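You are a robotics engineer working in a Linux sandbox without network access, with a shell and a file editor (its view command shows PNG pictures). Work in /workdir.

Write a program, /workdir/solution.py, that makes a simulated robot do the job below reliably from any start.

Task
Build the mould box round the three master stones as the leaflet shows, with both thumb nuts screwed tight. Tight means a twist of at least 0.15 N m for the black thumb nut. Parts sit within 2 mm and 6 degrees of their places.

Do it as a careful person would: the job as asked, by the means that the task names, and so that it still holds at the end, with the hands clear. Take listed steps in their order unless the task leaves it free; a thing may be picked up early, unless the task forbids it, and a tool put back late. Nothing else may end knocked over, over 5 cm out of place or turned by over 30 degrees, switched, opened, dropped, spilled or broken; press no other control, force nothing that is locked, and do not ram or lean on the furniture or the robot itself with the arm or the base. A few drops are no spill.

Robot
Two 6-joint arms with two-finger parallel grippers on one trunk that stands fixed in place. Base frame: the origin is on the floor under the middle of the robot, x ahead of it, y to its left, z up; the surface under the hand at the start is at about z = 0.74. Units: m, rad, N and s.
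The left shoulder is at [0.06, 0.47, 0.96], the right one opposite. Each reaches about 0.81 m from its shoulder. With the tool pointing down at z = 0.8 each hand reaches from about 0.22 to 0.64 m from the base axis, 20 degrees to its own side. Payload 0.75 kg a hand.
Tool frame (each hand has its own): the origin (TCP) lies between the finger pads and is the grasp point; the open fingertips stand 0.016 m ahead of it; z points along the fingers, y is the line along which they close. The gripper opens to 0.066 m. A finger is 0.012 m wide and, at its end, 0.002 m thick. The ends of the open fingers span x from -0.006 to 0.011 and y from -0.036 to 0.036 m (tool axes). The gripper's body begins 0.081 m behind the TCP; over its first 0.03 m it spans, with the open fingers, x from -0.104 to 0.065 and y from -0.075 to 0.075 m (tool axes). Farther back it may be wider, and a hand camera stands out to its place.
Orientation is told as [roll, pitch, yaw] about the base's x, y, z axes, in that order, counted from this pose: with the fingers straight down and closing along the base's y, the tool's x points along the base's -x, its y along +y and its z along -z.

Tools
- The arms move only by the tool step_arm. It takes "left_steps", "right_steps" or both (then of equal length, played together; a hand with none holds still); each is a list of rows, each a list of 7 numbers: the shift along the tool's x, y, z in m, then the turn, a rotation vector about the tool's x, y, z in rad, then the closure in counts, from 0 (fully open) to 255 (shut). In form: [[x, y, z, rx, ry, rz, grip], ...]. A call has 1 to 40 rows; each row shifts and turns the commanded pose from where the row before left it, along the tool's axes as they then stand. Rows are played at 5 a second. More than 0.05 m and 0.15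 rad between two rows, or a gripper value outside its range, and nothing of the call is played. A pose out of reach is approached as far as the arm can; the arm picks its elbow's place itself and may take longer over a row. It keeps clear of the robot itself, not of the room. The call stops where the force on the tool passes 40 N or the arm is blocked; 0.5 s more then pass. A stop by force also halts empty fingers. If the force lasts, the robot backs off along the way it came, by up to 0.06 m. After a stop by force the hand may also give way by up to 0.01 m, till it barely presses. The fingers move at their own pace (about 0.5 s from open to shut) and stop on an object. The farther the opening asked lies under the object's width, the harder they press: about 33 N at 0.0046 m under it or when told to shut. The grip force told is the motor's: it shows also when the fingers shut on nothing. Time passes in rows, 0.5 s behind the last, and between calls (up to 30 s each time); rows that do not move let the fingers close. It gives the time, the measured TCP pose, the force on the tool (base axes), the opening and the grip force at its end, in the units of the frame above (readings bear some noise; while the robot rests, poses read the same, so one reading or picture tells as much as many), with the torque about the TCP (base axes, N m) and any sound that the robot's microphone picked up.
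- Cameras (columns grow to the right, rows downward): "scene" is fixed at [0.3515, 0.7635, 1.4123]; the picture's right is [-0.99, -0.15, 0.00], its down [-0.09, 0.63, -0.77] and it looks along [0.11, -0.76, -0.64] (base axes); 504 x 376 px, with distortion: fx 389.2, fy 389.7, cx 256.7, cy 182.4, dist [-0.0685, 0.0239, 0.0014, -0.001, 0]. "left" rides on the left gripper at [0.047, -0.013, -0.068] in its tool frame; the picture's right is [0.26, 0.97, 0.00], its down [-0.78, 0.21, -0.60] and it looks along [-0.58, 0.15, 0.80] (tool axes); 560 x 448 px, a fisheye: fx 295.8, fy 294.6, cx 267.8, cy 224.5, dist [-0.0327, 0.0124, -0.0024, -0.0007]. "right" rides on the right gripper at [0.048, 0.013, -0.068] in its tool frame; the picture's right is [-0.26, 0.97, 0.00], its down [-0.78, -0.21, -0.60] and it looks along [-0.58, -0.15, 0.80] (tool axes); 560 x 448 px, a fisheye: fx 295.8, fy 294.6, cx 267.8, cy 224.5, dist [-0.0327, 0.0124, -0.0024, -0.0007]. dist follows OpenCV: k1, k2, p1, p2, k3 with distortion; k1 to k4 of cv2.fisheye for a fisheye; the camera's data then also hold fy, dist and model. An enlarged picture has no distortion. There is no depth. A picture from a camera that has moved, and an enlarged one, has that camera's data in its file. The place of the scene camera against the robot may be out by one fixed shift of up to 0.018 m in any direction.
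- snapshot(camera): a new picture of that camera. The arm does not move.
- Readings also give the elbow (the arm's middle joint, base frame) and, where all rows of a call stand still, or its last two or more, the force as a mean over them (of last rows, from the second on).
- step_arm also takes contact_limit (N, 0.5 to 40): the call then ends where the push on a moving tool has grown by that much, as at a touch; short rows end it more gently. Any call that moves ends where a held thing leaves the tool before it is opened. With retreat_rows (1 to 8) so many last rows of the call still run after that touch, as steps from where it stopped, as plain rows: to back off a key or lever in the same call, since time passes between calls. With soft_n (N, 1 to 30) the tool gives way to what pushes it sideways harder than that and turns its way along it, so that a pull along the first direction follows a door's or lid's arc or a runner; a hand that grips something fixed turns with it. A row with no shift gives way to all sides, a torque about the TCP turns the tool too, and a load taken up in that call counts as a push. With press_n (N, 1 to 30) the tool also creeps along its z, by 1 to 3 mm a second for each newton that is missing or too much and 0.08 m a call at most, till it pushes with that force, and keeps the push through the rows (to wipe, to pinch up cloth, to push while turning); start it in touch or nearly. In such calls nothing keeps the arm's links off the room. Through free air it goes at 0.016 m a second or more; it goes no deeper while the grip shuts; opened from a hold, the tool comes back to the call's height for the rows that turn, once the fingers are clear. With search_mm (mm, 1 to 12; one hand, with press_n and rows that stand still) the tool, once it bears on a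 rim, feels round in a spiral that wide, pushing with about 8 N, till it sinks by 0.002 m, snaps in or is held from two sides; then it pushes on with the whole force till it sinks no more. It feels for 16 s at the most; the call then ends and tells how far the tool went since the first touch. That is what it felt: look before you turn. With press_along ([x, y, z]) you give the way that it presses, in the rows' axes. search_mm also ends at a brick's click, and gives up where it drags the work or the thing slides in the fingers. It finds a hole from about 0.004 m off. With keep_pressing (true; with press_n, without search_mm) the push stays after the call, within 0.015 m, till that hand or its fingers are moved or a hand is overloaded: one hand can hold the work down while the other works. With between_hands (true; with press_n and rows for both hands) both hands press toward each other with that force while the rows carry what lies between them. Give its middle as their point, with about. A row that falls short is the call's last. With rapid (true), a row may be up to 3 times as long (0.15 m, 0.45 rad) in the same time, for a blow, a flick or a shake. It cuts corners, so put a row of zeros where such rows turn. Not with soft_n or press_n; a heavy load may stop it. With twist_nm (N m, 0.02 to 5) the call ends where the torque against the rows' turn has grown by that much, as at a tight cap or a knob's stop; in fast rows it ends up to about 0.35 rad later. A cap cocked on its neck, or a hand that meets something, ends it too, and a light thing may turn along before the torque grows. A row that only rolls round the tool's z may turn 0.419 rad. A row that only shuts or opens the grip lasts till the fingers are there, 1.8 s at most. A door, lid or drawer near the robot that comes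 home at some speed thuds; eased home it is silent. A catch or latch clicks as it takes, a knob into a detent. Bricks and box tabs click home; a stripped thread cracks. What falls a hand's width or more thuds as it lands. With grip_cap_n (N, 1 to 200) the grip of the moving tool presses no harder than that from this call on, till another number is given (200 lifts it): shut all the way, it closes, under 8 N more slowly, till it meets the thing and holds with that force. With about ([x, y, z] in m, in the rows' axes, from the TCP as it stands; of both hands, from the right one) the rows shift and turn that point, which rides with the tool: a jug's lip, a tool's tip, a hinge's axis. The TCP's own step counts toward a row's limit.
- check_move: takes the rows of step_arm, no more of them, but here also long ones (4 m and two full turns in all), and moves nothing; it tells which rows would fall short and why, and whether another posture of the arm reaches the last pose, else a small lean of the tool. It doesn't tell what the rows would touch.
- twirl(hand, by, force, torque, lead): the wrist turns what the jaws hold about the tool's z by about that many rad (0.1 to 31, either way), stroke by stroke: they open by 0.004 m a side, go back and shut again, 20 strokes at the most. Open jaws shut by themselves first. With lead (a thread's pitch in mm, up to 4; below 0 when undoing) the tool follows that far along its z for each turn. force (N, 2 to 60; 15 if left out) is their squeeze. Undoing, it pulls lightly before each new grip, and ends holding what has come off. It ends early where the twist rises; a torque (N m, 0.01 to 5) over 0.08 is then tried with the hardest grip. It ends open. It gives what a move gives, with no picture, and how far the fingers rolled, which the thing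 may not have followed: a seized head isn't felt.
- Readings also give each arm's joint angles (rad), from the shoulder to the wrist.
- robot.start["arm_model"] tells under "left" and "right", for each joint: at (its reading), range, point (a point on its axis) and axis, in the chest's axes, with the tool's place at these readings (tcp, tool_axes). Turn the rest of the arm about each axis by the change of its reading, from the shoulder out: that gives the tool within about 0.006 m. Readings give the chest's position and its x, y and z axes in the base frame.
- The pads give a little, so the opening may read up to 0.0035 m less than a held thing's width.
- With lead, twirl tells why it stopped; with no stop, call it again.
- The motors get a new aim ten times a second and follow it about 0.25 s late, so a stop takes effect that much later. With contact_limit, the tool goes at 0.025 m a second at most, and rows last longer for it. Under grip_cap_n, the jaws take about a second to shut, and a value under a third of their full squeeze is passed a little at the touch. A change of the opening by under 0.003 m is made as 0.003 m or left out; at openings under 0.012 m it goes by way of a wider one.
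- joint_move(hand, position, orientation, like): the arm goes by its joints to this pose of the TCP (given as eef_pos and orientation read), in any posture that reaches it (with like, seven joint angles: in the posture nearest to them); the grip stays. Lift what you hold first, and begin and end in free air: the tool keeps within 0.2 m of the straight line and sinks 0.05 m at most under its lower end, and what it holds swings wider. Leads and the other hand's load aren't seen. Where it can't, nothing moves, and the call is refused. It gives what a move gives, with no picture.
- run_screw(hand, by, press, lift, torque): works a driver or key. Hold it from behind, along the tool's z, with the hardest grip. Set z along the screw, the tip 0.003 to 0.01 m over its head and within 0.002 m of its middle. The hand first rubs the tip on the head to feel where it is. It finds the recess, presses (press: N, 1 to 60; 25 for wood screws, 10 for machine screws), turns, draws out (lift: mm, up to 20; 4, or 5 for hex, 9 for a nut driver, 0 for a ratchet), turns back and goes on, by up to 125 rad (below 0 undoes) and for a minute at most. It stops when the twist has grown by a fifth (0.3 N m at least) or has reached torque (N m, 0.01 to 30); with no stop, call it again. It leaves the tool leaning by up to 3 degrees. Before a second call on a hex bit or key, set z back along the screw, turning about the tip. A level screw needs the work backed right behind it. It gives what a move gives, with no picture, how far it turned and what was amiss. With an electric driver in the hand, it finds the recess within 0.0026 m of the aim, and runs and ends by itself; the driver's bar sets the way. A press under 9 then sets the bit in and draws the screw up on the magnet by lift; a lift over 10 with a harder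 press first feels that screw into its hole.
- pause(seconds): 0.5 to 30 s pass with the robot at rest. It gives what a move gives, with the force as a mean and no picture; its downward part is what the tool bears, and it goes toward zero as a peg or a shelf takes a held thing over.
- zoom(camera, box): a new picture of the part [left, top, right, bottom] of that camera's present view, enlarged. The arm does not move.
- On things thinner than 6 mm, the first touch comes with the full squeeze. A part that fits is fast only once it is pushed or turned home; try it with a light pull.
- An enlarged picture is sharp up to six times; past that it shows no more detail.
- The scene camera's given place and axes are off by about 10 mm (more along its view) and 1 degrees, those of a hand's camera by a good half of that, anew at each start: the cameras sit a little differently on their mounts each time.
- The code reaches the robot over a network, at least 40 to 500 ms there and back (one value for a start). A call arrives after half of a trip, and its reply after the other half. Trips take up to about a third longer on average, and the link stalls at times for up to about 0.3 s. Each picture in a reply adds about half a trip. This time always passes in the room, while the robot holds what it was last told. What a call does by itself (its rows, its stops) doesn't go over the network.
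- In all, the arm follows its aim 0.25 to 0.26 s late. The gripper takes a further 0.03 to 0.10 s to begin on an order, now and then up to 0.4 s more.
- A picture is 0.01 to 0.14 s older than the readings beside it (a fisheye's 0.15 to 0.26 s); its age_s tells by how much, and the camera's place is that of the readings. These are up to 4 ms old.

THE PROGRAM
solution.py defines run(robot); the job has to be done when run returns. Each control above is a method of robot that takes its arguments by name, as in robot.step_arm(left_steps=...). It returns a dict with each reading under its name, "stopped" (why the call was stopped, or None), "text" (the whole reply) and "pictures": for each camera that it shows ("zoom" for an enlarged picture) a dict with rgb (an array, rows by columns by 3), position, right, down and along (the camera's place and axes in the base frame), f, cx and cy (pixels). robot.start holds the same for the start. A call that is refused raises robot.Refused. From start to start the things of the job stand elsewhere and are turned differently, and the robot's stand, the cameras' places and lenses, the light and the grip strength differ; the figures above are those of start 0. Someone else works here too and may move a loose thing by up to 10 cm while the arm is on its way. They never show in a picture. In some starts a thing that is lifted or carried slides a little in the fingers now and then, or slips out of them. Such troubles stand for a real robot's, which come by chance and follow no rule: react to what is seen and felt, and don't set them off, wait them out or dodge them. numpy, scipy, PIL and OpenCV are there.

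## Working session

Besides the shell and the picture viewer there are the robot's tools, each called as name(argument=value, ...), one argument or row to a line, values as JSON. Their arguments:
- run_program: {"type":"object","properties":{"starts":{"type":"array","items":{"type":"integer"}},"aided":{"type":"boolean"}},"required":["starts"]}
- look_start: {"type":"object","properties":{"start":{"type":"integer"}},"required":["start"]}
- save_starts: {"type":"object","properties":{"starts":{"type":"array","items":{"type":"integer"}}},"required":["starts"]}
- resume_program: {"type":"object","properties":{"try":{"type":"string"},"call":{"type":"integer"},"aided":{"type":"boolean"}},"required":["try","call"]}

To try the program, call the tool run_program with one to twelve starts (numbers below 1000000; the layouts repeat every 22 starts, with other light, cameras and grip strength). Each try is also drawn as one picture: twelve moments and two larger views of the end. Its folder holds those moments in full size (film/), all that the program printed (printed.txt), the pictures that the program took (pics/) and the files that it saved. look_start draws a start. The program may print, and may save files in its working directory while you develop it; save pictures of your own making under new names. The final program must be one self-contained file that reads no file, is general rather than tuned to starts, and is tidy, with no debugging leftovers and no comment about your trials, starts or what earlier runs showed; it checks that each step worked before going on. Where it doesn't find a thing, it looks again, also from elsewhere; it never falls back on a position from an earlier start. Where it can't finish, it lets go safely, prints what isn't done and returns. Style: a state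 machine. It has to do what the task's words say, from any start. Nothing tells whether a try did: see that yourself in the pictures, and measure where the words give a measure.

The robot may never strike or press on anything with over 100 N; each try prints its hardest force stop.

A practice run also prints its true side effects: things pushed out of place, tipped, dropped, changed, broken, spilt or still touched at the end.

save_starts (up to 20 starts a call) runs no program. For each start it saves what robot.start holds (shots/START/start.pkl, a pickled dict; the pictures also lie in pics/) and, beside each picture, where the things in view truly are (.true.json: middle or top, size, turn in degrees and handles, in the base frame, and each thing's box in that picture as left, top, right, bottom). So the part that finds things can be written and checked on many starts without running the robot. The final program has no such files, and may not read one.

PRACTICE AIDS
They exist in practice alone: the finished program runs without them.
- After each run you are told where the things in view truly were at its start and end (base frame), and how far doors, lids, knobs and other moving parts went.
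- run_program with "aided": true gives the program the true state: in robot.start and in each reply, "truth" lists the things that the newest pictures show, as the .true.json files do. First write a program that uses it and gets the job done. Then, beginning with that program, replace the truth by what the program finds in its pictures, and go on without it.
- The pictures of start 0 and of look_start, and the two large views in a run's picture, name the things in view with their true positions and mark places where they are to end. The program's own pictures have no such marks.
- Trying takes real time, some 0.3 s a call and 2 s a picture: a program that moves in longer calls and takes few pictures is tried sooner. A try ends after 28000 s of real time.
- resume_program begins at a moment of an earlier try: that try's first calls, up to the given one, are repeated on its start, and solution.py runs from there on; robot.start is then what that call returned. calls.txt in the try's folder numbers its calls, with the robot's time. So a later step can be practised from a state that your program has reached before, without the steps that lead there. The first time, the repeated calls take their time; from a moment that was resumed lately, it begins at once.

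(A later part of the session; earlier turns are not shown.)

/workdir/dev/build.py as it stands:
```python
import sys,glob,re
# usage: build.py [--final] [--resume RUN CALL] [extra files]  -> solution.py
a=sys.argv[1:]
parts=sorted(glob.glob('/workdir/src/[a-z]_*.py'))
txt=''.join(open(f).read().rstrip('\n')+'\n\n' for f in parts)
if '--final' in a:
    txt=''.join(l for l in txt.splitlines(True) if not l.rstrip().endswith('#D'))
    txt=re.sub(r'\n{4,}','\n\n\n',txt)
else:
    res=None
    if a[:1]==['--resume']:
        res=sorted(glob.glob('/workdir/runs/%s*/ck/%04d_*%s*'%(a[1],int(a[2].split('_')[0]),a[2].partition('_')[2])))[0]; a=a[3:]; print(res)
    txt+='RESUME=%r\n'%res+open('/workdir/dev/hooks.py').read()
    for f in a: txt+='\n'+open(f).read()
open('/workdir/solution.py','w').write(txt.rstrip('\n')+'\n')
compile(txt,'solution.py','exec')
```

```bash
cd /workdir; cat src/m_skills.py; cat src/h_find.py
```

```text
# ---------------------------------------------------------------- the moves that the job is made of

HAND_BOX = (120, 40, 420, 340)
HARD_GRIP, NUT_GRIP = 200, 20
KEPT_GRIP, SLID_GRIP = spread(0.4, 0.5), spread((3, 0.6, 3), (1.2, 6, 1.2))
HELD_WALL = spread((4, 0.5, 3), (0.6, 3, 0.2))


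def squared(grip):
    """A part's pose in the tool's frame, once the pads have centred it and turned it to face them."""
    axis = np.cross(grip[:3, 1], Y)
    turn = pose(FINGERTIP, rot(unit(axis) * np.arcsin(min(norm(axis), 1)))) @ pose(-FINGERTIP)
    grip = turn @ grip
    return shifted(grip, -grip[1, 3] * Y)


def tipped(kind, goal, end, height, inward, rise, sway=0.0, swing=0.0):
    """A part near its place: one end of its foot is up, inward and aside, the other `rise` higher and `swing` aside."""
    length, pivot = 2 * kind.half[0], np.array([end * kind.half[0], 0, -kind.half[2]])
    R = about_z(swing * MM / length) @ about_y(end * rise * MM / length)
    return goal @ pose(pivot + np.array([-end * inward, sway, height]) * MM, R) @ pose(-pivot)


def grips(arm, kind):
    """Whether the fingers stand as far apart as a part of this kind is wide."""
    return -min(5 * MM, 0.6 * kind.width) < arm.width - kind.width < 4 * MM


class Hands:
    """Travelling, looking, taking hold and letting go."""

    def __init__(self, rig, bench):
        self.rig, self.bench = rig, bench
        self.witness = None

    def travel(self, arm, tool):
        """Takes the tool to a pose through free air."""
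        self.rig.sync(arm)
        goal = arm.joints_for(tool)
        path = None if np.isnan(goal).any() else free_path(arm, goal, self.bench.things(), self.rig.other(arm))
        if path is None:
            raise Setback(f"the {arm.side} arm finds no free way")
        arm.parked, self.witness = False, None
        self.rig.follow(arm, path)

    def lift(self, arm, height):
        """Raises the hand that far, or as far as the arm reaches."""
        for share in (1, 0.7, 0.4):
            if arm.link.bend(arm.joints_for(raised(arm.tool, share * height))) > 0.2:
                return self.rig.line(arm, raised(arm.tool, share * height))

    def park(self, arm):
        if not arm.parked:
            self.travel(arm, natural(arm, [0.28, 0.42 * arm.sign, 1.0]))
            arm.parked = True

    def visit(self, arm, tool):
        """Gets the other arm out of the way and travels."""
        self.park(self.rig.other(arm))
        self.travel(arm, tool)

    def look(self, arm, point, distance, lean=0.0, turn=0.0):
        """A picture of a point with the fingers open, or None if the arm can't get a view of it."""
        tool = vantage(arm, point, distance, self.bench.things(), lean * DEG, turn * DEG)
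        if tool is None:
            return None
        arm.opening = FULL_OPENING
        self.visit(arm, tool)
        if arm.finger_fits < 2:
            self.rig.align_fingers(arm)
        return self.rig.picture(arm)

    def post_witness(self, arm, goal):
        """Has the other hand's camera watch a wall from the side, since the hand that holds it sees it edge on."""
        other, T = self.rig.other(arm), arm.tool @ arm.grip
        limbs = np.vstack([limb_balls(arm.link, q, arm.width) for q in (arm.q, arm.joints_for(goal @ inv(arm.grip)))])
        limbs = limbs[~np.isnan(limbs[:, 0])]
        tool = side_view(other, arm.part.kind, nudged(goal, between(goal, T) / 2), self.bench.things(), limbs)
        log("witness", tool)  #D
        if tool is not None:
            other.opening = FULL_OPENING
            self.travel(other, tool)
            self.witness = other

    def located_view(self, arm):
        """A picture by a hand's camera, with the calibration corrected by it."""
        view = self.rig.picture(arm)
        self.bench.locate(arm, view)
        if self.bench.astray:
            raise Setback("the base is not where it was")
        return view

    def close_up(self, arm, view, T, kind):
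        """An enlarged picture round a part that shows in a view."""
        pixels = view.project(apply(T, kind.shape.corners))
        half = np.clip(0.7 * np.ptp(pixels, axis=0).max() + 15, 70, 150)
        middle = np.clip((pixels.min(0) + pixels.max(0)) / 2, half, np.array([view.width, view.height]) - half)
        return self.rig.picture(arm, np.r_[middle - half, middle + half])

    def sight(self, arm, part, view, cov):
        """Measures where a part lies that is not held; tells whether it showed."""
        views = [view] if part.kind in WALLS else [view, self.close_up(arm, view, part.T, part.kind)]
        hiders = self.bench.things([part]) + self.bench.hand_things()
        T, score = refine(views, part, hiders, part.T[:3, 3], turned(cov, part.T[:3, :3]))
        log("sight", part.kind.name, between(part.T, T) * UNITS, score)  #D
        if score > 0.27:
            part.T = T
        truth(self.bench, part.kind, part.T)  #D
        return score > 0.27

    def check_hold(self, arm, kind):
        if not grips(arm, kind):
            raise Setback(f"the {kind.name} is not in the fingers")

    def close_in(self, arm, *tools):
        """Takes the open fingers through poses to where they are to shut."""
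        self.rig.line(arm, *tools)
        for within in (1.5, 2, 2.5, 3):
            if norm(between(arm.tool, tools[-1])[:3]) < within * MM:
                break
            self.rig.line(arm, tools[-1])
        log("close in", between(tools[-1], arm.tool) * UNITS)  #D

    def take_hold(self, arm, part, T):
        """Shuts the fingers on a part at T."""
        self.rig.set_fingers(arm, 0, grip_cap_n=HARD_GRIP)
        log("width", arm.width * 1e3)  #D
        arm.part, arm.grip = part, squared(inv(arm.tool) @ T)
        part.T = part.seat = None
        part.tries += 1
        self.check_hold(arm, part.kind)

    def gauge(self, arm, margin=0.035):
        """Measures where the base is and how the part sits in the fingers: as it did, or slid, if that fits better."""
        self.check_hold(arm, arm.part.kind)
        view = self.located_view(arm)
        if arm.part.kind not in WALLS:
            views = [view, self.rig.picture(arm, HAND_BOX)]
            kept = self.fit_grip(arm, views, arm.grip, KEPT_GRIP)
            slid = self.fit_grip(arm, views, squared(arm.grip), SLID_GRIP)
            grip, score = slid if slid[1] > kept[1] + margin else kept
        elif self.witness:
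            views = [self.located_view(self.witness)]
            grip, score = self.fit_grip(arm, views, squared(arm.grip), turned(HELD_WALL, arm.grip[:3, :3]))
        else:
            return
        log("gauge", between(arm.grip, grip) * UNITS, score)  #D
        if score > 0.25:
            arm.grip = grip
        truth(self.bench, arm.part.kind, arm.tool @ arm.grip)  #D

    def fit_grip(self, arm, views, grip, cov):
        """The held part's pose in the tool's frame as the views show it, and how well it fits."""
        tool, shape = arm.tool, arm.part.shape
        hiders = self.bench.things() + [thing for thing in self.bench.hand_things() if thing.shape is not shape]
        T, score = refine(views, Thing(shape, tool @ grip), hiders, apply(tool, FINGERTIP), turned(cov, tool[:3, :3]))
        return inv(tool) @ T, score

    def settle(self, arm, goal, within):
        """Brings the held part to a pose, in as many short moves as the joints' friction makes necessary."""
        for _ in range(4):
            self.rig.line(arm, goal @ inv(arm.grip))
            aside, low, high = misfit(arm.part.kind, arm.tool @ arm.grip, goal)
            log("settle", np.array([aside, low, high]) * 1e3)  #D
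            if aside < within and low > -1.2 * MM and high < 2.5 * MM:
                break

    def press(self, arm, poses, depth=4 * MM):
        """Takes the held part through poses while the shoulder alone aims that much lower."""
        path = arm.joints_for(np.array(poses) @ inv(arm.grip))
        path[1:, 1] += depth / norm((arm.tool[:3, 3] - arm.link.shoulder)[:2])
        self.rig.follow(arm, path, free=False)

    def height(self, arm, goal):
        """How far the held part's foot is above its place, at its highest."""
        return misfit(arm.part.kind, arm.tool @ arm.grip, goal)[2]

    def heel_in(self, arm, goal, sway, other_end=False):
        """Sets one end of the held part into its hollow, slides it to the hollow's end and lowers the other."""
        kind, held_at = arm.part.kind, inv(arm.grip)
        inward, beyond = (5, 2.5) if kind in WALLS else (3, 1)
        lead = apply(held_at, FINGERTIP if kind in WALLS else arm.nominal_mount[:3, 3])[0]
        costs = {end: arm.link.strain(arm.joints_for(tipped(kind, goal, end, 5, inward, 7) @ held_at))
                 - 0.5 * end * np.sign(lead) for end in (1, -1)}
        easier, harder = sorted(costs, key=costs.get)
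        at = partial(tipped, kind, goal, harder if other_end and np.isfinite(costs[harder]) else easier)
        wag = np.array([0, 0.5, 1, 0.5, 0, -0.5, -1, -0.5, 0] if sway else [0]) * sway
        self.settle(arm, at(7.5, inward, 7), 0.8 * MM)
        self.press(arm, [at(height, inward, 7) for height in (5, 1, 1)], 0)
        log("  dip", np.array(misfit(kind, arm.tool @ arm.grip, goal)) * 1e3)  #D
        if sway:
            self.press(arm, [at(1, inward, 7, aside) for aside in wag], 1 * MM)
            log("  wag", np.array(misfit(kind, arm.tool @ arm.grip, goal)) * 1e3)  #D
        slide = [at(0.5, x, 7) for x in np.linspace(inward, -beyond, 4)[1:]]
        self.press(arm, [*slide, at(0, -beyond, 4.5), *(at(0, -beyond, 3, 0, aside) for aside in wag), goal], 2 * MM)
        log("  heel", np.array(misfit(kind, arm.tool @ arm.grip, goal)) * 1e3)  #D

    def feel_in(self, arm, goal, rim, radii):
        """Presses the held part on a rim, and circles there until it sinks; tells whether it did."""
        T = shifted(goal, (rim - MM) * Z)
        for radius in radii:
            circle = [shifted(T, point) for point in ring(radius * MM, radius * MM, 0, 8)] if radius else []
            self.press(arm, [T, T, *circle, *circle[:1], T])
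            log("  feel", radius, np.array(misfit(arm.part.kind, arm.tool @ arm.grip, goal)) * 1e3)  #D
            if self.height(arm, goal) < rim - 2.5 * MM:
                return True
        return False

    def push_home(self, arm, goal):
        """Takes the held part straight down to its place and presses it there."""
        height = self.height(arm, goal)
        self.press(arm, [shifted(goal, h * Z) for h in np.r_[np.arange(height, 0, -4 * MM), 0, 0]], 3 * MM)
        log("  home", np.array(misfit(arm.part.kind, arm.tool @ arm.grip, goal)) * 1e3)  #D

    def pull(self, arm, shift):
        """Slides what the fingers hold, then aims beyond by as much as the arm has lagged; gives how far it came."""
        start, lag = arm.tool, np.zeros(3)
        for _ in range(2):
            self.rig.line(arm, shifted(start, shift + lag - MM * Z), free=False, pace=3 * MM)
            lag = np.clip(shift - between(start, arm.tool)[:3], -10 * MM, 10 * MM) * [1, 1, 0]
            log("drawn", between(start, arm.tool) * UNITS, arm.width * 1e3)  #D
        return between(start, arm.tool)[:3]

    def wrench(self, arm, tools, stride, limit):
        """Turns the nut through poses, a few at a time, up to a limit of twist; gives their count and the twists."""
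        twists = []
        for first in range(0, len(tools), stride):
            self.rig.follow(arm, arm.joints_for(tools[first:first + stride]), free=False)
            twists.append(-arm.torque @ arm.tool[:3, 2])
            if twists[-1] > limit:
                break
        log("twists", np.array(twists) * 100, arm.width * 1e3)  #D
        return min(len(twists) * stride, len(tools)), twists

    def set_down(self, arm):
        """Lowers the held part until it meets something, and lets go of it there."""
        part, drop = arm.part, apply(arm.tool @ arm.grip, arm.part.shape.corners)[:, 2].min() - TABLE_Z
        with suppress(Stop):
            self.rig.play(arm, arm.rows(shifted(arm.aim, -drop * Z)), contact_limit=12)
        self.let_go(arm, part.kind.opening)
        self.bench.lose(part, part.T[:3, 3])

    def let_go(self, arm, opening):
        """Opens the fingers and lifts them clear."""
        self.rig.set_fingers(arm, opening)
        part, arm.part = arm.part, None
        if part:
            part.T = arm.tool @ arm.grip
        self.lift(arm, 0.045)

# ---------------------------------------------------------------- finding things in pictures


def dark_areas(view):
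    """Where the robot's own dark fingers and links may show."""
    brightness = cv2.GaussianBlur(view.rgb.mean(2), (0, 0), 1)
    dark = (brightness < np.percentile(brightness, 80) * 0.36).astype(np.uint8)
    return widened(cv2.morphologyEx(dark, cv2.MORPH_OPEN, np.ones((13, 13))), 15)


def search_base(view):
    """Rough place of the base, as the rectangle that is bluest against its surroundings, and how clear it is."""
    corners = box_corners(np.r_[-BASE_HALF, 0], np.r_[BASE_HALF, 0])[[0, 4, 6, 2]]
    rim, along = polyline(corners, closed=True, pitch=20 * MM)
    outward = np.cross(unit(along), Z) * 12 * MM
    probes = np.vstack([rim - outward, rim + outward])
    pitch, low = 4 * MM, np.array([0.0, -0.7])
    cells = np.stack(np.meshgrid(np.arange(250), np.arange(350), indexing="ij"), -1).reshape(-1, 2)
    tones, shown = view.tones_at(np.c_[low + cells * pitch, np.full(len(cells), BASE_TOP - 5 * MM)])
    blue = np.where(shown, tones[:, 2] - tones[:, 1], np.nan).reshape(250, 350)
    places = np.stack(np.meshgrid(np.arange(0.3, 0.75, 0.008), np.arange(-0.35, 0.35, 0.008)), -1).reshape(-1, 2)
    best = 0.0, None
    for yaw in np.arange(-30, 31, 5) * DEG:
        index = ((places[:, None] + (probes @ about_z(yaw).T)[:, :2] - low) / pitch + 0.5).astype(int)
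        inner, outer = np.split(blue[index[..., 0], index[..., 1]], 2, axis=1)
        merit = np.nan_to_num(np.clip((inner - outer - 0.1) / 0.3, -1, 1)).mean(1)
        if merit.max() > best[0]:
            best = merit.max(), np.r_[places[merit.argmax()], yaw]
    return best


WORK_LOW, WORK_HIGH = np.array([-0.228, -0.6]), np.array([0.18, 0.6])
# For each material: how far its hues scatter, and the least and most brightness that it shows.
SCATTER = {WOOD: (0.035, -1.2, 0.5), TABLE: (0.035, -0.7, 0.6), SLATE: (0.025, -1.3, 0.2), WHITE: (0.03, -0.7, 0.6),
           TEAL: (0.15, -1.5, 0.2), STONE: (0.03, -0.7, 0.35), ORANGE: (0.11, -1.5, 0.5), BLACK: (0.04, -2.5, -0.25)}
WARMING = np.array([0.055, -0.085], np.float32)


def widened(mask, size):
    return cv2.dilate(mask.astype(np.uint8), np.ones((size, size), np.uint8)) > 0


class Colours:
    """A picture held against what the known things should look like."""

    def __init__(self, view, scene, board, limbs):
        self.view, self.eye = view, view.cam[:3, 3]
        u, v = np.meshgrid(np.arange(0.5, view.width, 2), np.arange(0.5, view.height, 2))
        pixels = np.c_[u.ravel(), v.ravel()]
        rays = view.rays(pixels)
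        depth, material, upward = cast(self.eye, rays, scene)
        ground = apply(inv(board), view.on_level(pixels, TABLE_Z + 0.01))[:, :2]
        hidden = (material == FINGER) | (material == UNKNOWN) | ~view.shows(pixels)
        material[(material == TABLE) & ((ground < WORK_LOW) | (ground > WORK_HIGH)).any(1)] = BACKDROP
        for ball in limbs:
            offset = ball[:3] - self.eye
            hidden |= offset @ offset - np.maximum(rays @ offset, 0) ** 2 < (ball[3] + 0.02) ** 2
        self.depth, material, upward, hidden = (a.reshape(u.shape).repeat(2, 0).repeat(2, 1)[:view.height, :view.width]
                                                for a in (depth, material, upward, hidden))
        self.hidden, self.backdrop = widened(hidden, 7), widened(material == BACKDROP, 7)
        plain = ~self.hidden & (material <= SLATE) & (upward > 0.9)
        balance = np.median(view.tones[plain] - LOOKS[material[plain]], 0) if plain.any() else 0
        self.tones = (view.tones - balance).astype(np.float32)
        misfits = {each: self.misfit(each) for each in SCATTER}
        unexplained = np.full(hidden.shape, 3.5, np.float32)
        for each, misfit in misfits.items():
            near = widened(material <= TABLE if each <= TABLE else material == each, 7)
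            near |= self.backdrop & (each in (TABLE, WHITE))
            unexplained[near] = np.minimum(unexplained, misfit)[near]
        # From -1 where a pixel shows the known things to 1 where it shows that material in their stead.
        self.evidence = {each: np.clip((unexplained - misfit) / 1.5, -1, 1) * ~self.hidden
                         for each, misfit in misfits.items()}

    def misfit(self, material):
        """How unlike the material each pixel is; shaded faces are tinted by the wood round them."""
        scatter, darkest, brightest = SCATTER[material]
        look = LOOKS[material].astype(np.float32)
        hue, brightness = self.tones[..., 1:] - look[1:], self.tones[..., 0]
        shade = np.clip(look[0] - brightness, 0, 1) * (3 if material == BLACK else 1) + 0.2
        hue = hue - np.clip(hue @ WARMING / (WARMING @ WARMING), 0, shade)[..., None] * WARMING
        glare = brightness - np.clip(brightness, darkest, brightest)
        return np.minimum(np.sqrt((hue ** 2).sum(-1) / scatter ** 2 + (glare / 0.15) ** 2), 3.5)

    def in_plain_view(self, points):
        """Which points show from near by, with nothing in front of them or right beside them."""
        pixels, distance = self.view.project(points), np.linalg.norm(points - self.eye, axis=1)
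        plain = self.view.shows(pixels, 30) & (distance < 0.33)
        u, v = pixels[plain].astype(int).T
        plain[plain] = ~widened(self.hidden | self.backdrop, 45)[v, u] & (self.depth[v, u] > distance[plain] - 0.01)
        return plain

    def silhouette(self, shape, T):
        """The pixels that a thing would cover."""
        mask = np.zeros(self.depth.shape, np.uint8)
        for solid in shape.solids:
            pixels = np.clip(self.view.project(apply(T, solid.corners)), -2000, 2000)
            pixels -= 0.5 * unit(pixels - pixels.mean(0))
            cv2.fillConvexPoly(mask, cv2.convexHull((pixels * 16).astype(np.int32)), 1, shift=4)
        return mask

    def backing(self, kind, T):
        """Evidence for a part at this pose: its sum, its mean, and the share of the part that is in view."""
        mask = self.silhouette(kind.shape, T) > 0
        shown = mask & ~self.hidden & (self.depth > norm(T[:3, 3] - self.eye) - 0.5 * kind.half.max())
        if not shown.any():
            return 0.0, 0.0, 0.0
        framed = self.view.shows(self.view.project(apply(T, kind.shape.corners))).mean()
        total = float(self.evidence[kind.material][shown].sum())
        return total, total / shown.sum(), framed * shown.sum() / mask.sum()


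LEVELS = np.array([TABLE_Z, BASE_TOP - BASE_HEIGHT, BASE_TOP])
TIPS = np.array([np.eye(3)] + [rot(about_z(way * DEG) @ Y * tip * DEG)
                               for way in range(0, 360, 45) for tip in range(5, 41, 4)])


def resting_poses(kind, R, place, slabs):
    """A part laid level on the slabs at a place, and tipped over their edge if that brings it lower."""
    points = kind.shape.filling @ R.T
    points = points[points[:, 2] < points[:, 2].min() + 6 * MM]

    def heights(tips):
        tipped = points @ np.swapaxes(tips, 1, 2)
        floor = np.full(tipped.shape[:2], TABLE_Z)
        for slab in slabs:
            solid = slab.shape.solids[0]
            over = (np.abs(apply(inv(slab.T), tipped + [*place, 0]) - solid.middle) < solid.half)[..., :2].all(-1)
            floor[over] = slab.T[2, 3] + solid.middle[2] + solid.half[2]
        return (floor - tipped[..., 2]).max(1), np.ptp(floor)

    (level,), step = heights(TIPS[:1])
    poses = [pose([*place, level], R)]
    if step and not (kind is CONE and R[2, 2] > 0.9):
        height = heights(TIPS)[0]
        if height.min() < level - 0.3 * MM:
            poses.append(pose([*place, height.min()], TIPS[height.argmin()] @ R))
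    return poses


def guess_poses(colours, evidence, kind, pixel, slabs):
    """Resting poses of a part near a pixel, each with the evidence that its silhouette gathers.

    A standing cone looks much the same on a slab and behind its edge, so it is tried on each level.
    """
    view, guesses = colours.view, []

    def slide(T, share):
        mask = colours.silhouette(kind.shape, T)
        x, y, w, h = cv2.boundingRect(mask)
        if not w:
            return 0.0, T
        r = int(share * max(w, h)) + 2
        window = cv2.getRectSubPix(evidence, (w + 2 * r, h + 2 * r), (x + (w - 1) / 2, y + (h - 1) / 2))
        totals = cv2.matchTemplate(window, mask[y:y + h, x:x + w].astype(np.float32), cv2.TM_CCORR)
        _, total, _, shift = cv2.minMaxLoc(totals)
        return total, pose(view.on_level(view.project(T[:3, 3]) + shift - r, T[2, 3])[0], T[:3, :3])

    middle = view.on_level(pixel, BASE_TOP - 5 * MM)[0]
    rough = [(*slide(pose(middle, R), 0.5), R, odds) for R, odds in attitudes(kind)]
    for _, T, R, odds in sorted(rough, key=lambda guess: -guess[0] * guess[3])[:5]:
        poses = resting_poses(kind, R, T[:2, 3], slabs)
        for height in LEVELS + kind.half[2] if kind is CONE and abs(R[2, 2]) > 0.9 else ():
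            other = resting_poses(kind, R, view.on_level(view.project(T[:3, 3]), height)[0, :2], slabs)[0]
            if abs(other[2, 3] - height) < MM < abs(poses[0][2, 3] - height):
                poses.append(other)
        for T in poses:
            total, T = slide(T, 0.2)
            guesses.append((total * odds, odds, kind, T, norm(T[:3, :3] - R) > 1e-6))
    return guesses


def find_parts(colours, kinds, scene, slabs):
    """The loose parts of these kinds that the picture shows, each as its kind, its pose and how sure that is."""
    view, found = colours.view, []
    evidence = {kind.material: colours.evidence[kind.material].copy() for kind in kinds}
    blobs = ((np.max(list(evidence.values()), 0) > 0.6) & ~colours.backdrop).astype(np.uint8)
    blobs = cv2.morphologyEx(blobs, cv2.MORPH_OPEN, np.ones((5, 5), np.uint8))
    pixel_area = (colours.depth / view.focal[0]) ** 2 * (colours.depth < 0.5)
    for _ in range(10):
        count, labels = cv2.connectedComponents(blobs)
        areas = np.bincount(labels.ravel(), pixel_area.ravel())[1:]
        if count < 2 or areas.max() < 120 * MM ** 2:
            break
        blob = labels == areas.argmax() + 1
        core = np.array(cv2.minMaxLoc(cv2.distanceTransform(blob.astype(np.uint8), cv2.DIST_L2, 3))[3], float)
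        guesses = [guess for kind in kinds
                   if evidence[kind.material][blob].mean() > 0.2 and areas.max() > 0.8 * kind.half[0] * kind.half[2]
                   for guess in guess_poses(colours, evidence[kind.material], kind, core, slabs)]
        guesses.sort(key=lambda guess: -guess[0])
        best = 0.0, None
        for total, odds, kind, T, tipped in guesses[:5]:
            if total > 0.8 * guesses[0][0]:
                cov = spread((2, 2, 1.5), (5, 5, 8) if tipped else (0.7, 0.7, 8))
                fit = fit_edges(view, [Thing(kind.shape, T)], [], scene, T[:3, 3], cov, spacing=2.5)
                T = nudged(T, fit.twist)
                total, mean, share = colours.backing(kind, T)
                merit = total * odds * (0.3 + fit.score) * (0.5 + share)
                if mean > 0.35 and share > 0.6 and fit.score > 0.25 and merit > best[0]:
                    best = merit, (kind, T, mean * share ** 3 * fit.score * np.sqrt(fit.count))
        if best[1]:
            found.append(best[1])
            covered = widened(colours.silhouette(best[1][0].shape, best[1][1]), 9)
            blob = covered if (covered & blob).any() else blob
            for own in evidence.values():
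                own[covered] = np.minimum(own[covered], 0)
        blobs[blob] = 0
    return found
```

```bash
cd /workdir; cat src/l_plan.py; cat src/e_parts.py
```

```text
# ---------------------------------------------------------------- planning

SURE_GAP, LEAST_GAP = 8 * MM, 2 * MM
LEG_COST, SEAT_COST, NO_WAY = 2.0, 1.5, 1e3


def natural(arm, position, lean=0.0, turn=0.0):
    """A tool pose that leans away from the shoulder, or in a direction turned from that."""
    away = heading(np.asarray(position) - arm.link.shoulder)
    return pose(position, about_z(away + turn) @ about_y(-lean) @ TOOL_DOWN)


def raised(tools, height):
    """Tool poses lifted as nearly upward as the open fingers allow."""
    closing = tools[..., :3, 1]
    lifted = tools.copy()
    lifted[..., :3, 3] += height * unit(Z - closing * closing[..., 2:])
    return lifted


def hold_costs(arm, kind, T, holds, things):
    """What it costs an arm to take or set down a part at T, for each hold and each turn that leaves it alike."""
    tools = (T @ kind.turns)[None] @ holds[:, None]
    cost = ramp(np.abs(tools[..., 2, 1]), 0, 0.65) + ramp(-tools[..., 2, 2], 0.75, 0.35)
    for height, weight in ((0, 1), (0.05, 0.2)):
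        cost = cost + weight * arm.link.strain(arm.joints_for(raised(tools, height)))
    open_ = np.isfinite(cost)
    balls = hand_balls(kind.opening)
    gap = np.min([gaps(carry(raised(tools[open_], height), balls), things) for height in (0, 0.01, 0.022, 0.04)], 0)
    gap[:, balls[:, 2] > 10 * MM] += 3 * MM
    cost[open_] += 2 * ramp(gap.min(1), SURE_GAP, LEAST_GAP)
    own = gaps(carry(shifted(holds, Z), BODY_BALLS), [Thing(kind.shape, pose(Z))]).min(1)
    return cost + ramp(own, SURE_GAP, LEAST_GAP)[:, None]


class Station:
    """A pose at which a part can rest among some things, with what each hold of each arm costs there."""

    def __init__(self, bench, kind, T, things, seat=None):
        self.T, self.seat = T, seat
        self.tables = np.array([hold_costs(arm, kind, T, kind.holds, things) for arm in bench.rig.arms])
        self.costs = self.tables.min(2)


def station_of(bench, part):
    return Station(bench, part.kind, part.T, bench.things([part]), part.seat)


def seat_station(bench, seat):
    """A seat as a station; a hold that is askew won't do there."""
    station = Station(bench, seat.kind, bench.seat_pose(seat), bench.things([bench.occupant(seat)]), seat)
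    station.costs[:, np.abs(seat.kind.holds[:, 2, 1]) > 0.01] = np.inf
    return station


def free_spots(bench, kind):
    """Stations at which a part can be laid on the board between the base and the robot."""
    if kind in WALLS:
        return []
    if kind is CONE:
        turns = [about_z(angle * DEG) @ about_y(79 * DEG) for angle in range(0, 360, 45)]
    else:
        turns = [about_z(angle * DEG) for angle in ((0,) if kind.round else (0, 30, 60, 90, 120, 150))]
    things, spots = bench.things(), []
    for y, R in product((0, 0.04, 0.08, 0.12, 0.16, 0.31, 0.36, -0.04, -0.08, -0.12, -0.16, -0.22, -0.3), turns):
        T = resting_poses(kind, bench.board[:3, :3] @ R, apply(bench.board, [-0.132, y, 0])[:2], bench.slabs()[:1])[0]
        if gaps(carry(shifted(T, 12 * MM * Z), load_balls(kind, pose())), things).min() > 6 * MM:
            spots.append(Station(bench, kind, T, things))
    return spots


class Leg:
    """One carry: the arm, the part, the tool's pose on the part, the part's pose as taken, and where it goes."""

    def __init__(self, arm, part, hold, start, source, station, cost):
        self.arm, self.part, self.hold, self.start = arm, part, hold, start
        self.source, self.station, self.cost = source, station, cost
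        self.goal, self.setbacks = None, 0


def first_leg(bench, part, start, goal, stops, hold_cost):
    """The first carry of the cheapest chain from one station to another, with the cost of the whole chain."""
    stations = [start, goal] + [stop for stop in stops if stop.seat is None or stop.seat is not goal.seat]
    costs = np.array([station.costs for station in stations])
    legs = costs[:, None] + costs[None] + hold_cost
    links = legs.min((2, 3)) + LEG_COST + SEAT_COST * np.array([station.seat is not None for station in stations])
    rest = np.where(np.arange(len(stations)) == 1, 0, np.inf)
    for _ in range(3):
        rest = np.minimum(rest, (links + rest).min(1))
    total = links[0] + rest
    stop = 1 + total[1:].argmin()
    arm, hold = np.unravel_index(legs[0, stop].argmin(), legs.shape[2:])
    taken = start.T @ part.kind.turns[start.tables[arm, hold].argmin()]
    return Leg(bench.rig.arms[arm], part, part.kind.holds[hold], taken, start, stations[stop], min(total[stop], NO_WAY))


def next_leg(bench, seats, random):
    """Shares the parts out among the seats of a step and gives the carry to do now, the hardest first."""
    due = []
    for kind in dict.fromkeys(seat.kind for seat in seats if not bench.occupant(seat)):
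        own = [seat for seat in seats if seat.kind is kind and not (kind is NUT and bench.occupant(seat))]
        parts = [part for part in bench.of_kind(kind) if part.T is not None and not (kind is NUT and part.seat)]
        goals = [seat_station(bench, seat) for seat in own]
        spots, legs, costs = None, {}, np.zeros((len(parts), len(own)))
        for i, part in enumerate(parts):
            start = station_of(bench, part)
            bias = kind.hold_costs + random.random((2, len(kind.holds))) * min(0.7 * part.tries, 3)
            for j, goal in enumerate(goals):
                if part.seat is not goal.seat:
                    legs[i, j] = first_leg(bench, part, start, goal, [], bias)
                    if legs[i, j].cost > 7:
                        spots = free_spots(bench, kind) if spots is None else spots
                        stops = [stop for stop in goals if kind is not NUT and bench.is_free(stop.seat, part)]
                        legs[i, j] = first_leg(bench, part, start, goal, spots + stops, bias)
                    if not bench.occupant(goal.seat) and not bench.is_free(goal.seat, part):
                        legs[i, j].cost = NO_WAY
                    costs[i, j] = legs[i, j].cost
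        log("costs", kind.name, costs)  #D
        due += [legs[i, j] for i, j in zip(*linear_sum_assignment(costs)) if not bench.occupant(own[j])]
    return max(due, key=lambda leg: leg.cost * (leg.cost < NO_WAY), default=None)


def clearing_leg(bench):
    """A carry that takes a nut from where the walls, once in place, would keep the hands off it; or None."""
    walls = [part for part in bench.parts if part.kind in WALLS]
    built = [Thing(seat.kind.shape, bench.seat_pose(seat))
             for step in bench.steps for seat in step if seat.kind in WALLS]
    for nut in bench.of_kind(NUT):
        def cost_then(T):
            return (Station(bench, NUT, T, bench.things([nut, *walls]) + built).costs + NUT.hold_costs).min()

        if nut.T is not None and not nut.seat and cost_then(nut.T) > 4:
            start = station_of(bench, nut)
            legs = [first_leg(bench, nut, start, spot, [], NUT.hold_costs + cost_then(spot.T))
                    for spot in free_spots(bench, NUT)]
            leg = min(legs, key=lambda leg: leg.cost, default=None)
            if leg and leg.cost < min(cost_then(nut.T) + LEG_COST, NO_WAY):
                return leg
    return None


# Twists beyond that of a nut that runs freely.
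FIRM_TWIST, AMPLE_TWIST = 0.16, 0.3
# The turn for which a nut is sure to run freely, and one that it never needs.
FREE_TURN, MOST_TURN = 5.6 * 2 * np.pi, 9 * 2 * np.pi


class Stroke:
    """A clockwise turn of a nut: the arm, the tool's poses in the seat's frame, and what repeating it has done."""

    def __init__(self, arm, nut, first, sweep):
        self.arm, self.nut, self.home = arm, nut, nut.T[:3, 3]
        angles, self.step = np.linspace(0, sweep, int(sweep / (7 * DEG)) + 2, retstep=True)
        self.tools = np.array([pose(-3 * MM * Z, R) @ first for R in about_z(-angles)])
        self.turned, self.crept, self.free_twists, self.peaks = 0.0, np.zeros(3), [0.03] * 3, []

    def poses(self, place):
        """The tool's poses on a nut at its place; they bear down a little, and take back what the base has crept."""
        self.crept = (place[:3, 3] - self.home) * [1, 1, 0]
        shift = -self.crept * min(0.4, 2 * MM / (norm(self.crept) + 1e-9)) - MM * Z
        shares = np.linspace(0, 1, len(self.tools))
        return np.array([shifted(place @ tool, share * shift) for tool, share in zip(self.tools, shares)])

    def note(self, steps, twists):
        """Takes in how far a stroke went and what it felt."""
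        peak = max(twists) - np.median(self.free_twists)
        self.peaks = self.peaks + [peak] if peak > FIRM_TWIST else []
        self.turned += steps * self.step
        self.nut.turned += steps * self.step
        if self.nut.turned < FREE_TURN and not self.peaks:
            self.free_twists += twists

    def held_firm(self):
        """Whether the nut has withstood an ample twist on a second try, or the fingers keep slipping round it."""
        return len(self.peaks) >= 4 or max(self.peaks[1:], default=0) > AMPLE_TWIST

    def is_spent(self):
        """Whether the nut should long be tight, or the base has crept so far that another stroke may suit better."""
        return self.turned > MOST_TURN or norm(self.crept) > 9 * MM and not self.peaks


def best_stroke(bench, nut):
    """The longest stroke on a nut that comes easily to either arm."""
    T = shifted(bench.seat_pose(nut.seat), -3 * MM * Z)
    tables, best = Station(bench, NUT, T, bench.things([nut])).tables, (-np.inf, None)
    for arm, table in zip(bench.rig.arms, tables):
        for hold, costs in zip(NUT.holds, table):
            q = arm.joints_for(T @ NUT.turns @ hold)
            for first in np.flatnonzero(np.isfinite(costs)):
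                turns = (first - np.arange(19)) % len(costs)
                smooth = np.isfinite(costs[turns[1:]]) & (np.abs(np.diff(q[turns], axis=0)).max(1) < 0.4)
                for count in range(3, 1 + np.r_[smooth, False].argmin()):
                    met = costs[turns[:count + 1]]
                    merit = np.log(count) - 0.3 * met.mean() - 0.1 * met.max() - abs(hold[0, 2])
                    if merit > best[0]:
                        best = merit, (arm, nut, NUT.turns[first] @ hold, 10 * count * DEG)
    if best[1] is None:
        raise Setback("no hand has room to turn the nut")
    return Stroke(*best[1])


def eased(start, goal):
    """Joint readings along a straight way that begins and ends slowly."""
    count = int(np.abs((goal - start) / [0.07, 0.07, 0.09, 0.13, 0.13, 0.13]).max() * 1.4) + 1
    share = np.arange(1, count + 1) / count
    return start + (goal - start) * (share - 0.45 * np.sin(2 * np.pi * share) / (2 * np.pi))[:, None]


def free_path(arm, goal, things, other):
    """Joint readings from here to the goal that clear everything, with the shoulder raised as far as it takes."""
    balls = hand_balls(max(arm.width, arm.opening))
    if arm.part:
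        balls = np.vstack([balls, load_balls(arm.part.kind, arm.grip)])
    limbs = limb_balls(other.link, other.q, other.width)
    if other.part:
        limbs = np.vstack([limbs, carry(other.tool, load_balls(other.part.kind, other.grip))])

    def clearance(path):
        tools = np.array([arm.pose_at(q) for q in path])
        near = [ball_gap(limb_balls(arm.link, q, arm.width), limbs) - 0.01 for q in path[::3]]
        return min(gaps(carry(tools, balls), things).min(), *near)

    due = min(0.016, clearance([arm.q]) - MM, clearance([goal]) - MM)
    best = -np.inf, None
    for before, after in ((0, 0), (0.07, 0.07), (0.14, 0.14), (0.22, 0.22), (0.35, 0.15), (0.15, 0.35), (0.4, 0.4)):
        corners = [arm.q, arm.q - before * np.eye(6)[1], goal - after * np.eye(6)[1], goal]
        path = np.vstack([eased(a, b) for a, b in zip(corners, corners[1:]) if a is arm.q or norm(a - b)])
        gap = clearance(np.vstack([path, (path[1:] + path[:-1]) / 2]))
        if gap >= due:
            return path
        best = max(best, (gap, path), key=lambda each: each[0])
    return best[1] if best[0] > min(due, 3 * MM) else None


SIGHT_LINE = about_y(-12 * DEG) @ Z
WISHES = np.array(list(product(np.arange(-25, 51, 12.5), np.arange(-80, 81, 20)))) * DEG


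def vantages(arm, point, distance, things):
    """Tool poses, one for each lean and turn, whose camera has a point in view; and what they cost."""
    offset = arm.nominal_mount[:3, 3] + SIGHT_LINE * distance
    tools = np.array([natural(arm, point, *wish) @ pose(-offset) for wish in WISHES])
    room = gaps(carry(tools, hand_balls(FULL_OPENING)), things).min(1)
    return tools, arm.link.strain(arm.joints_for(tools)) + ramp(room, 0.019, 0.012)


def vantage(arm, point, distance, things, lean=0.0, turn=0.0):
    """A tool pose whose camera has a clear view of a point, leaning and turned about as wished; or None."""
    tools, cost = vantages(arm, point, distance, things)
    cost += (((WISHES - [lean, turn]) / [0.3, 0.6]) ** 2).sum(1)
    return tools[cost.argmin()] if np.isfinite(cost.min()) else None


def side_view(arm, kind, T, things, limbs):
    """A tool pose whose camera sees the face of a wall at T, with the other arm's limbs out of the way; or None."""
    tools, cost = map(np.concatenate, zip(*(vantages(arm, T[:3, 3], distance, things) for distance in (0.25, 0.32))))
    corners = apply(T, box_corners(-kind.half, kind.half))
    for i in np.flatnonzero(np.isfinite(cost)):
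        eye = apply(tools[i], arm.nominal_mount[:3, 3])
        hidden = [ball_gap(np.c_[np.linspace(corner, eye, 20), np.zeros(20)], limbs) < 0 for corner in corners]
        cost[i] += 6 * (1 - abs(unit(T[:3, 3] - eye) @ T[:3, 1])) + 5 * norm(T[:3, 3] - eye) + 3 * np.mean(hidden)
        cost[i] += ramp(ball_gap(limb_balls(arm.link, arm.joints_for(tools[i]), FULL_OPENING), limbs), 0.07, 0.04)
    return tools[cost.argmin()] if np.isfinite(cost.min()) else None

# ---------------------------------------------------------------- the kit

BASE_TOP, BASE_HEIGHT, BOARD_HEIGHT = 0.764, 15 * MM, 9 * MM
BASE_HALF = np.array([80, 160]) * MM
BOARD_LOW, BOARD_HIGH = np.array([-170.2, -400]) * MM, np.array([129.8, 400]) * MM
GROOVE_X = 56.2 * MM
RECESSES = {"oval": (42.5 * MM, 27.4 * MM, 82.2 * MM), "round": (28 * MM, 28 * MM, 0.0),
            "small": (33.2 * MM, 22.3 * MM, -82 * MM)}
STUD_Y, STUD_TOP, NUT_TRAVEL = 134.5 * MM, 57 * MM, 6 * MM
NOTCHES = np.array([-123.2, -41.05, 41.05, 123.2]) * MM
RACK_HEIGHT = 11.4 * MM
LONG_RACKS = [(-20.3 * MM, y * MM) for y in (205.3, 250.4)]
CROSS_RACKS = [(40.2 * MM, y * MM) for y in (-205.5, -252.8, -300.2, -347.5)]


def base_shape():
    shape = Shape()
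    shape.block(np.r_[-BASE_HALF, -BASE_HEIGHT], np.r_[BASE_HALF, 0], SLATE)
    for sign in (1, -1):
        x0, x1, y = sign * GROOVE_X - 3.55 * MM, sign * GROOVE_X + 3.55 * MM, 140.6 * MM
        shape.line([[x0, -y, 0], [x1, -y, 0], [x1, y, 0], [x0, y, 0]], closed=True, hollow=1)
        shape.round([(3 * MM, 3 * MM, 0), (3 * MM, 3 * MM, STUD_TOP)], UNKNOWN, (0, sign * STUD_Y), outlined=False)
    for a, b, y in RECESSES.values():
        shape.line(ring(a, b, 0, 96, (0, y)), closed=True, hollow=1)
    return shape


def board_shape():
    shape = Shape()
    shape.block(np.r_[BOARD_LOW, -BASE_HEIGHT - BOARD_HEIGHT], np.r_[BOARD_HIGH, -BASE_HEIGHT], WOOD)
    for racks, apart in ((LONG_RACKS, 85.8 * MM), (CROSS_RACKS, 35.2 * MM)):
        for x, y in racks:
            for dx in (-apart, apart):
                for dy in (-6.2 * MM, 6.2 * MM):
                    middle = np.array([x + dx, y + dy, 5.7 * MM - BASE_HEIGHT])
                    half = np.array([8, 2.5, 5.7]) * MM
                    shape.box(middle - half, middle + half, WOOD)
    shape.block(np.array([-5.5, 321, -15]) * MM, np.array([104.5, 349, 4]) * MM, WOOD)
    return shape


def wall_shape(notches, width, depth, material, up, half):
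    """A wall about its middle, its length along x, with notches in its top (up 1) or bottom (up -1)."""
    shape = Shape()
    x, y, z = half
    profile = [(-x, -z), (x, -z), (x, z)]
    for n in notches[::-1]:
        profile += [(n + width / 2, z), (n + width / 2, z - depth), (n - width / 2, z - depth), (n - width / 2, z)]
    profile.append((-x, z))
    for face in (-y, y):
        shape.line([[a, face, b * up] for a, b in profile], closed=True)
    for a, b in profile:
        shape.line([[a, -y, b * up], [a, y, b * up]])
    shape.box([-x, -y, -z * up], [x, y, (z - depth) * up], material)
    cuts = np.r_[-x, np.add.outer(notches, [-width / 2, width / 2]).ravel(), x]
    for a, b in cuts.reshape(-1, 2):
        shape.box([a, -y, (z - depth - MM) * up], [b, y, z * up], material)
    return shape


def stone_shape(half):
    shape = Shape()
    a, b, h = half
    shape.round([(a - inset * MM, b - inset * MM, z * MM) for inset, z in
                 ((1, -9), (0, -7.5), (0, 3.7), (0.25, 5.7), (0.8, 7.4), (1.7, 8.6), (2.7, 9))], STONE)
    shape.line(ring(4.75 * MM, 4.75 * MM, h - 0.3 * MM, 32), closed=True, hollow=1)
    return shape


def cone_shape(_):
    shape = Shape()
    for rings in (((3.7, -19), (4.3, -18.3), (4.3, -5)), ((6, -6.3), (9.4, 8.3), (9.4, 18.4), (8.8, 19))):
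        shape.round([(r * MM, r * MM, z * MM) for r, z in rings], ORANGE)
    return shape


def nut_shape(_):
    shape = Shape()
    shape.round([(r * MM, r * MM, z * MM) for r, z in ((14.1, -8), (15, -7.1), (15, 7.1), (14.1, 8))], BLACK)
    for z in (-8, 8):
        shape.line(ring(3.35 * MM, 3.35 * MM, z * MM, 24), closed=True, hollow=1)
    return shape


def rim_shape(half):
    shape = Shape()
    shape.box(-half, half, SLATE)
    return shape


FULL_OPENING, FINGERTIP = 66 * MM, np.array([3.6, 0, 13]) * MM
LEANS = (-35, -25, -12, 0, 10, 20, 30, 38, 45, 50, 55)


def holds(x, z, cost=0.0, leans=LEANS, askew=0):
    """Tool poses, with their costs, that have the fingertips at x and z on a part; askew, one finger comes closer."""
    place, roll = np.array([x, 3.4 * askew, z]) * MM, about_x(-8 * askew * DEG)
    return [(pose(place, roll @ about_y(-lean * DEG) @ TOOL_DOWN) @ pose(-FINGERTIP),
             cost + min(((lean - 10) / 45) ** 2, 1.2)) for lean in leans]


def wall_holds(offsets, z, best):
    return [hold for x in sorted({*offsets, *(-x for x in offsets)}) for hold in holds(x, z, ((x - best) / 40) ** 2)]


class Kind:
    """What parts of one sort share: size, shape, the turns that leave them alike, and the ways to hold them."""

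    def __init__(self, name, half, mass, shape, ways, spare=7):
        self.name, self.half, self.mass = name, np.array(half) * MM, mass
        self.shape = shape(self.half)
        self.material = self.shape.solids[0].material
        self.round = half[0] == half[1]
        self.turns = np.array([pose(rotation=about_z(a * DEG)) for a in range(0, 360, 10 if self.round else 180)])
        self.holds, self.hold_costs = map(np.array, zip(*ways))
        self.width = 2 * self.half[1]
        self.opening = min(self.width + 2 * spare * MM, FULL_OPENING)


BASE_SHAPE, BOARD_SHAPE = base_shape(), board_shape()
STONE_HOLDS = holds(0, 4.5) + holds(0, 3, 4, askew=1) + holds(0, 3, 4, askew=-1)
OVAL = Kind("oval stone", (41.7, 26.7, 9), 0.13, stone_shape, STONE_HOLDS)
ROUND = Kind("round stone", (27.25, 27.25, 9), 0.09, stone_shape, STONE_HOLDS)
SMALL = Kind("small stone", (32.3, 21.4, 9), 0.08, stone_shape, STONE_HOLDS)
CONE = Kind("cone", (9.5, 9.5, 19), 0.01, cone_shape,
            holds(0, 10, leans=(*LEANS, *range(70, 161, 15), *range(-140, -49, 18))))
NUT = Kind("thumb nut", (15, 15, 8), 0.02, nut_shape, holds(0, 0))
LONG = Kind("long wall", (140, 3, 25), 0.1, partial(wall_shape, NOTCHES, 7 * MM, 22 * MM, WHITE, 1),
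            wall_holds((0, 20, 60, 72, 85, 100), 11, 0))
CROSS = Kind("cross wall", (75, 3, 22.5), 0.05,
             partial(wall_shape, GROOVE_X * np.array([-1, 1]), 7.6 * MM, 23.5 * MM, TEAL, -1),
             wall_holds((0, 12, 24, 32, 40), 9, -20) + holds(-68, 9, 3.5, (20, 30, 38, 45)), 6)
STONES, WALLS = (OVAL, ROUND, SMALL), (LONG, CROSS)
KINDS = (*STONES, CONE, *WALLS, NUT)

# The strip between the base's near edge and its near groove, by which the base can be drawn along.
RIM = Kind("base's rim", (70, 10.1, 2.5), 0, rim_shape,
           [hold for x in range(-60, 61, 15) for hold in holds(x, 0.8, 0, (-12, 0, 12))], 2.2)
RIM_PLACE = pose([RIM.half[1] - BASE_HALF[0], 0, -RIM.half[2]], about_z(np.pi / 2))


def attitudes(kind):
    """The ways in which a part of this kind comes to rest on a flat top, each with its odds."""
    def headings(R, step, period, odds):
        return [(about_z(angle * DEG) @ R, odds) for angle in range(0, period, step)]

    if kind is CONE:
        return [(np.eye(3), 1), (about_y(np.pi), 0.8)] + headings(about_y(79 * DEG), 20, 360, 0.92)
    if kind is NUT:
        return [(np.eye(3), 1)] + headings(about_y(90 * DEG), 30, 180, 0.75)
    if kind in WALLS:
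        return headings(about_x(90 * DEG), 6, 360, 1) + headings(np.eye(3), 6, 180, 1)
    return headings(np.eye(3), 180 if kind.round else 18, 180, 1)


def room_shapes():
    """Where the leaflet stands behind the board, and the wall at the table's end."""
    leaflet, wall = Shape(), Shape()
    leaflet.box([0, -0.29, 0], [0.2, 0.32, 0.31], BACKDROP)
    wall.box([-0.8, -0.8, -0.1], [0.6, -0.63, 0.8], UNKNOWN)
    return [Thing(leaflet, pose([0.165, 0, TABLE_Z - BASE_TOP], about_y(27 * DEG))), Thing(wall, pose())]


def trunk():
    """The part of the robot's body that a hand can meet."""
    shape = Shape()
    shape.box([-0.1, -0.6, 0.5], [0.18, 0.6, 0.842], UNKNOWN)
    return Thing(shape, pose())


ROOM, TRUNK = room_shapes(), trunk()


def finger_shape(sign):
    """One finger in the tool's frame, with the tip of its pad on the plane y = 0."""
    shape, scale = Shape(), np.array([1, sign, 1]) * MM
    tip = np.array([[-1.3, 0, 16], [8.5, 0, 16], [8.5, 2, 16], [-1.3, 2, 16]]) * scale
    waist = np.array([[-15.7, 3.9, -25], [20, 6.2, -25], [16.3, 20.7, -25], [-15.7, 20.7, -25]]) * scale
    neck = np.array([[x, y, -42] for x in (-23, 20) for y in (5.5, 25.5)]) * scale
    root = np.array([[x, y, z] for z, xs in ((-37, (-22, 19)), (-45, (-26, 27.5)), (-52, (-27, 29.5)), (-60, (-22, 25)),
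                                             (-75, (-20, 20))) for x in xs for y in (5.5, 27.5)]) * scale
    shape.solids = [Solid(np.vstack([tip, waist]), FINGER), Solid(np.vstack([waist, neck]), UNKNOWN),
                    Solid(root, UNKNOWN)]
    shape.line(tip, closed=True)
    for ends in zip(tip, waist):
        shape.line(ends)
    return shape


FINGERS = {sign: finger_shape(sign) for sign in (1, -1)}


def fingers(tool, width):
    return [Thing(shape, tool @ pose([0, sign * width / 2, 0])) for sign, shape in FINGERS.items()]
```

```bash
cd /workdir; python dev/build.py && wc -l solution.py
```

```text
2497 solution.py
```

run_program(
  starts=[79,76],
)

```text
start 79: the program ran to its end; ended at 1784 s after 941 calls; force stops 0; side effects: none; picture: runs/034_start79/film.png
truly, at the start (base frame, m): oval master stone middle [0.347, -0.323, 0.758], turned 163.0 degrees; orange sprue cone middle [0.278, -0.037, 0.752], turned 89.0 degrees; round master stone middle [0.478, -0.494, 0.757], turned 22.0 degrees; orange sprue cone middle [0.314, 0.329, 0.748], turned -138.0 degrees; small master stone middle [0.284, -0.181, 0.756], turned 53.0 degrees; orange sprue cone middle [0.378, 0.315, 0.759], turned -76.0 degrees; long white wall middle [0.443, 0.114, 0.774], turned 0.0 degrees; long white wall middle [0.443, 0.159, 0.774], turned 0.0 degrees; teal cross wall middle [0.503, -0.296, 0.771], turned 0.0 degrees; teal cross wall middle [0.503, -0.343, 0.771], turned 0.0 degrees; teal cross wall middle [0.503, -0.39, 0.771], turned 0.0 degrees; teal cross wall middle [0.503, -0.437, 0.771], turned 0.0 degrees; black thumb nut middle [0.299, 0.234, 0.757], turned -87.0 degrees; black thumb nut middle [0.435, 0.285, 0.757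], turned 166.0 degrees; mould box base middle [0.463, -0.091, 0.785], turned -90.0 degrees; casting work board middle [0.443, -0.091, 0.754], turned -90.0 degrees
truly, at the end (base frame, m): oval master stone middle [0.464, -0.012, 0.768], turned 90.0 degrees; round master stone middle [0.464, -0.094, 0.768], turned 151.0 degrees; orange sprue cone middle [0.464, -0.094, 0.782], turned 138.0 degrees; small master stone middle [0.463, -0.176, 0.768], turned -90.0 degrees; orange sprue cone middle [0.464, -0.012, 0.782], turned -76.0 degrees; long white wall middle [0.408, -0.093, 0.784], turned -90.0 degrees; long white wall middle [0.52, -0.094, 0.784], turned -90.0 degrees; teal cross wall middle [0.464, 0.03, 0.786], turned 0.0 degrees; teal cross wall middle [0.464, -0.217, 0.786], turned 0.0 degrees; teal cross wall middle [0.464, -0.135, 0.786], turned 0.0 degrees; teal cross wall middle [0.464, -0.052, 0.786], turned 0.0 degrees; black thumb nut middle [0.464, 0.041, 0.817], turned 157.0 degrees; mould box base middle [0.464, -0.094, 0.785], turned -90.0 degrees
The mould box is built and both nuts are tight.
calls 941 t 1783.7 real 4069 seated 14 setbacks 0

start 76: the program ran to its end; ended at 2123 s after 1150 calls; force stops 0; side effects: none; picture: runs/034_start76/film.png
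truly, at the start (base frame, m): oval master stone middle [0.358, -0.381, 0.758], turned -86.0 degrees; orange sprue cone middle [0.419, 0.303, 0.768], turned 68.0 degrees; round master stone middle [0.306, -0.497, 0.757], turned -21.0 degrees; orange sprue cone middle [0.46, 0.268, 0.768], turned 103.0 degrees; small master stone middle [0.587, -0.047, 0.758], turned -5.0 degrees; orange sprue cone middle [0.603, 0.079, 0.759], turned 83.0 degrees; long white wall middle [0.443, 0.114, 0.774], turned 0.0 degrees; long white wall middle [0.443, 0.159, 0.774], turned 0.0 degrees; teal cross wall middle [0.503, -0.296, 0.771], turned 0.0 degrees; teal cross wall middle [0.503, -0.343, 0.771], turned 0.0 degrees; teal cross wall middle [0.503, -0.39, 0.771], turned 0.0 degrees; teal cross wall middle [0.503, -0.437, 0.771], turned 0.0 degrees; black thumb nut middle [0.587, 0.278, 0.757], turned -38.0 degrees; black thumb nut middle [0.465, 0.211, 0.757], turned -75.0 degrees; casting work board middle [0.443, -0.091, 0.754], turned -90.0 degrees; mould box base middle [0.463, -0.091, 0.785], turned -90.0 degrees
truly, at the end (base frame, m): oval master stone middle [0.462, -0.012, 0.768], turned 91.0 degrees; orange sprue cone middle [0.463, -0.176, 0.782], turned 34.0 degrees; round master stone middle [0.462, -0.094, 0.768], turned 104.0 degrees; orange sprue cone middle [0.462, -0.094, 0.782], turned 33.0 degrees; small master stone middle [0.463, -0.176, 0.768], turned -91.0 degrees; orange sprue cone middle [0.463, -0.012, 0.782], turned 63.0 degrees; long white wall middle [0.406, -0.094, 0.784], turned -90.0 degrees; long white wall middle [0.518, -0.094, 0.784], turned -90.0 degrees; teal cross wall middle [0.462, 0.029, 0.786], turned 0.0 degrees; teal cross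 wall middle [0.463, -0.135, 0.786], turned 0.0 degrees; teal cross wall middle [0.463, -0.217, 0.786], turned 0.0 degrees; teal cross wall middle [0.462, -0.053, 0.786], turned 0.0 degrees; black thumb nut middle [0.462, 0.04, 0.817], turned -130.0 degrees; black thumb nut middle [0.463, -0.229, 0.817], turned 167.0 degrees; mould box base middle [0.463, -0.094, 0.785], turned -90.0 degrees
The mould box is built and both nuts are tight.
calls 1150 t 2122.5 real 4459 seated 14 setbacks 0
```

```bash
cd /workdir; ls runs/034_start79 runs/034_start76 | head -40; wc -l runs/034_start7*/printed.txt; grep -n -E "leg |found|sight|SETBACK|NO WAY" runs/034_start79/printed.txt | cut -c1-220 | head -120
```

```text
runs/034_start76:
calls.txt
ck
film
film.png
log.txt
ov
pics
printed.txt
replies.pkl
solution.py

runs/034_start79:
calls.txt
ck
film
film.png
log.txt
ov
pics
printed.txt
replies.pkl
solution.py
  2 runs/034_start76/printed.txt
  2 runs/034_start79/printed.txt
  4 total
```

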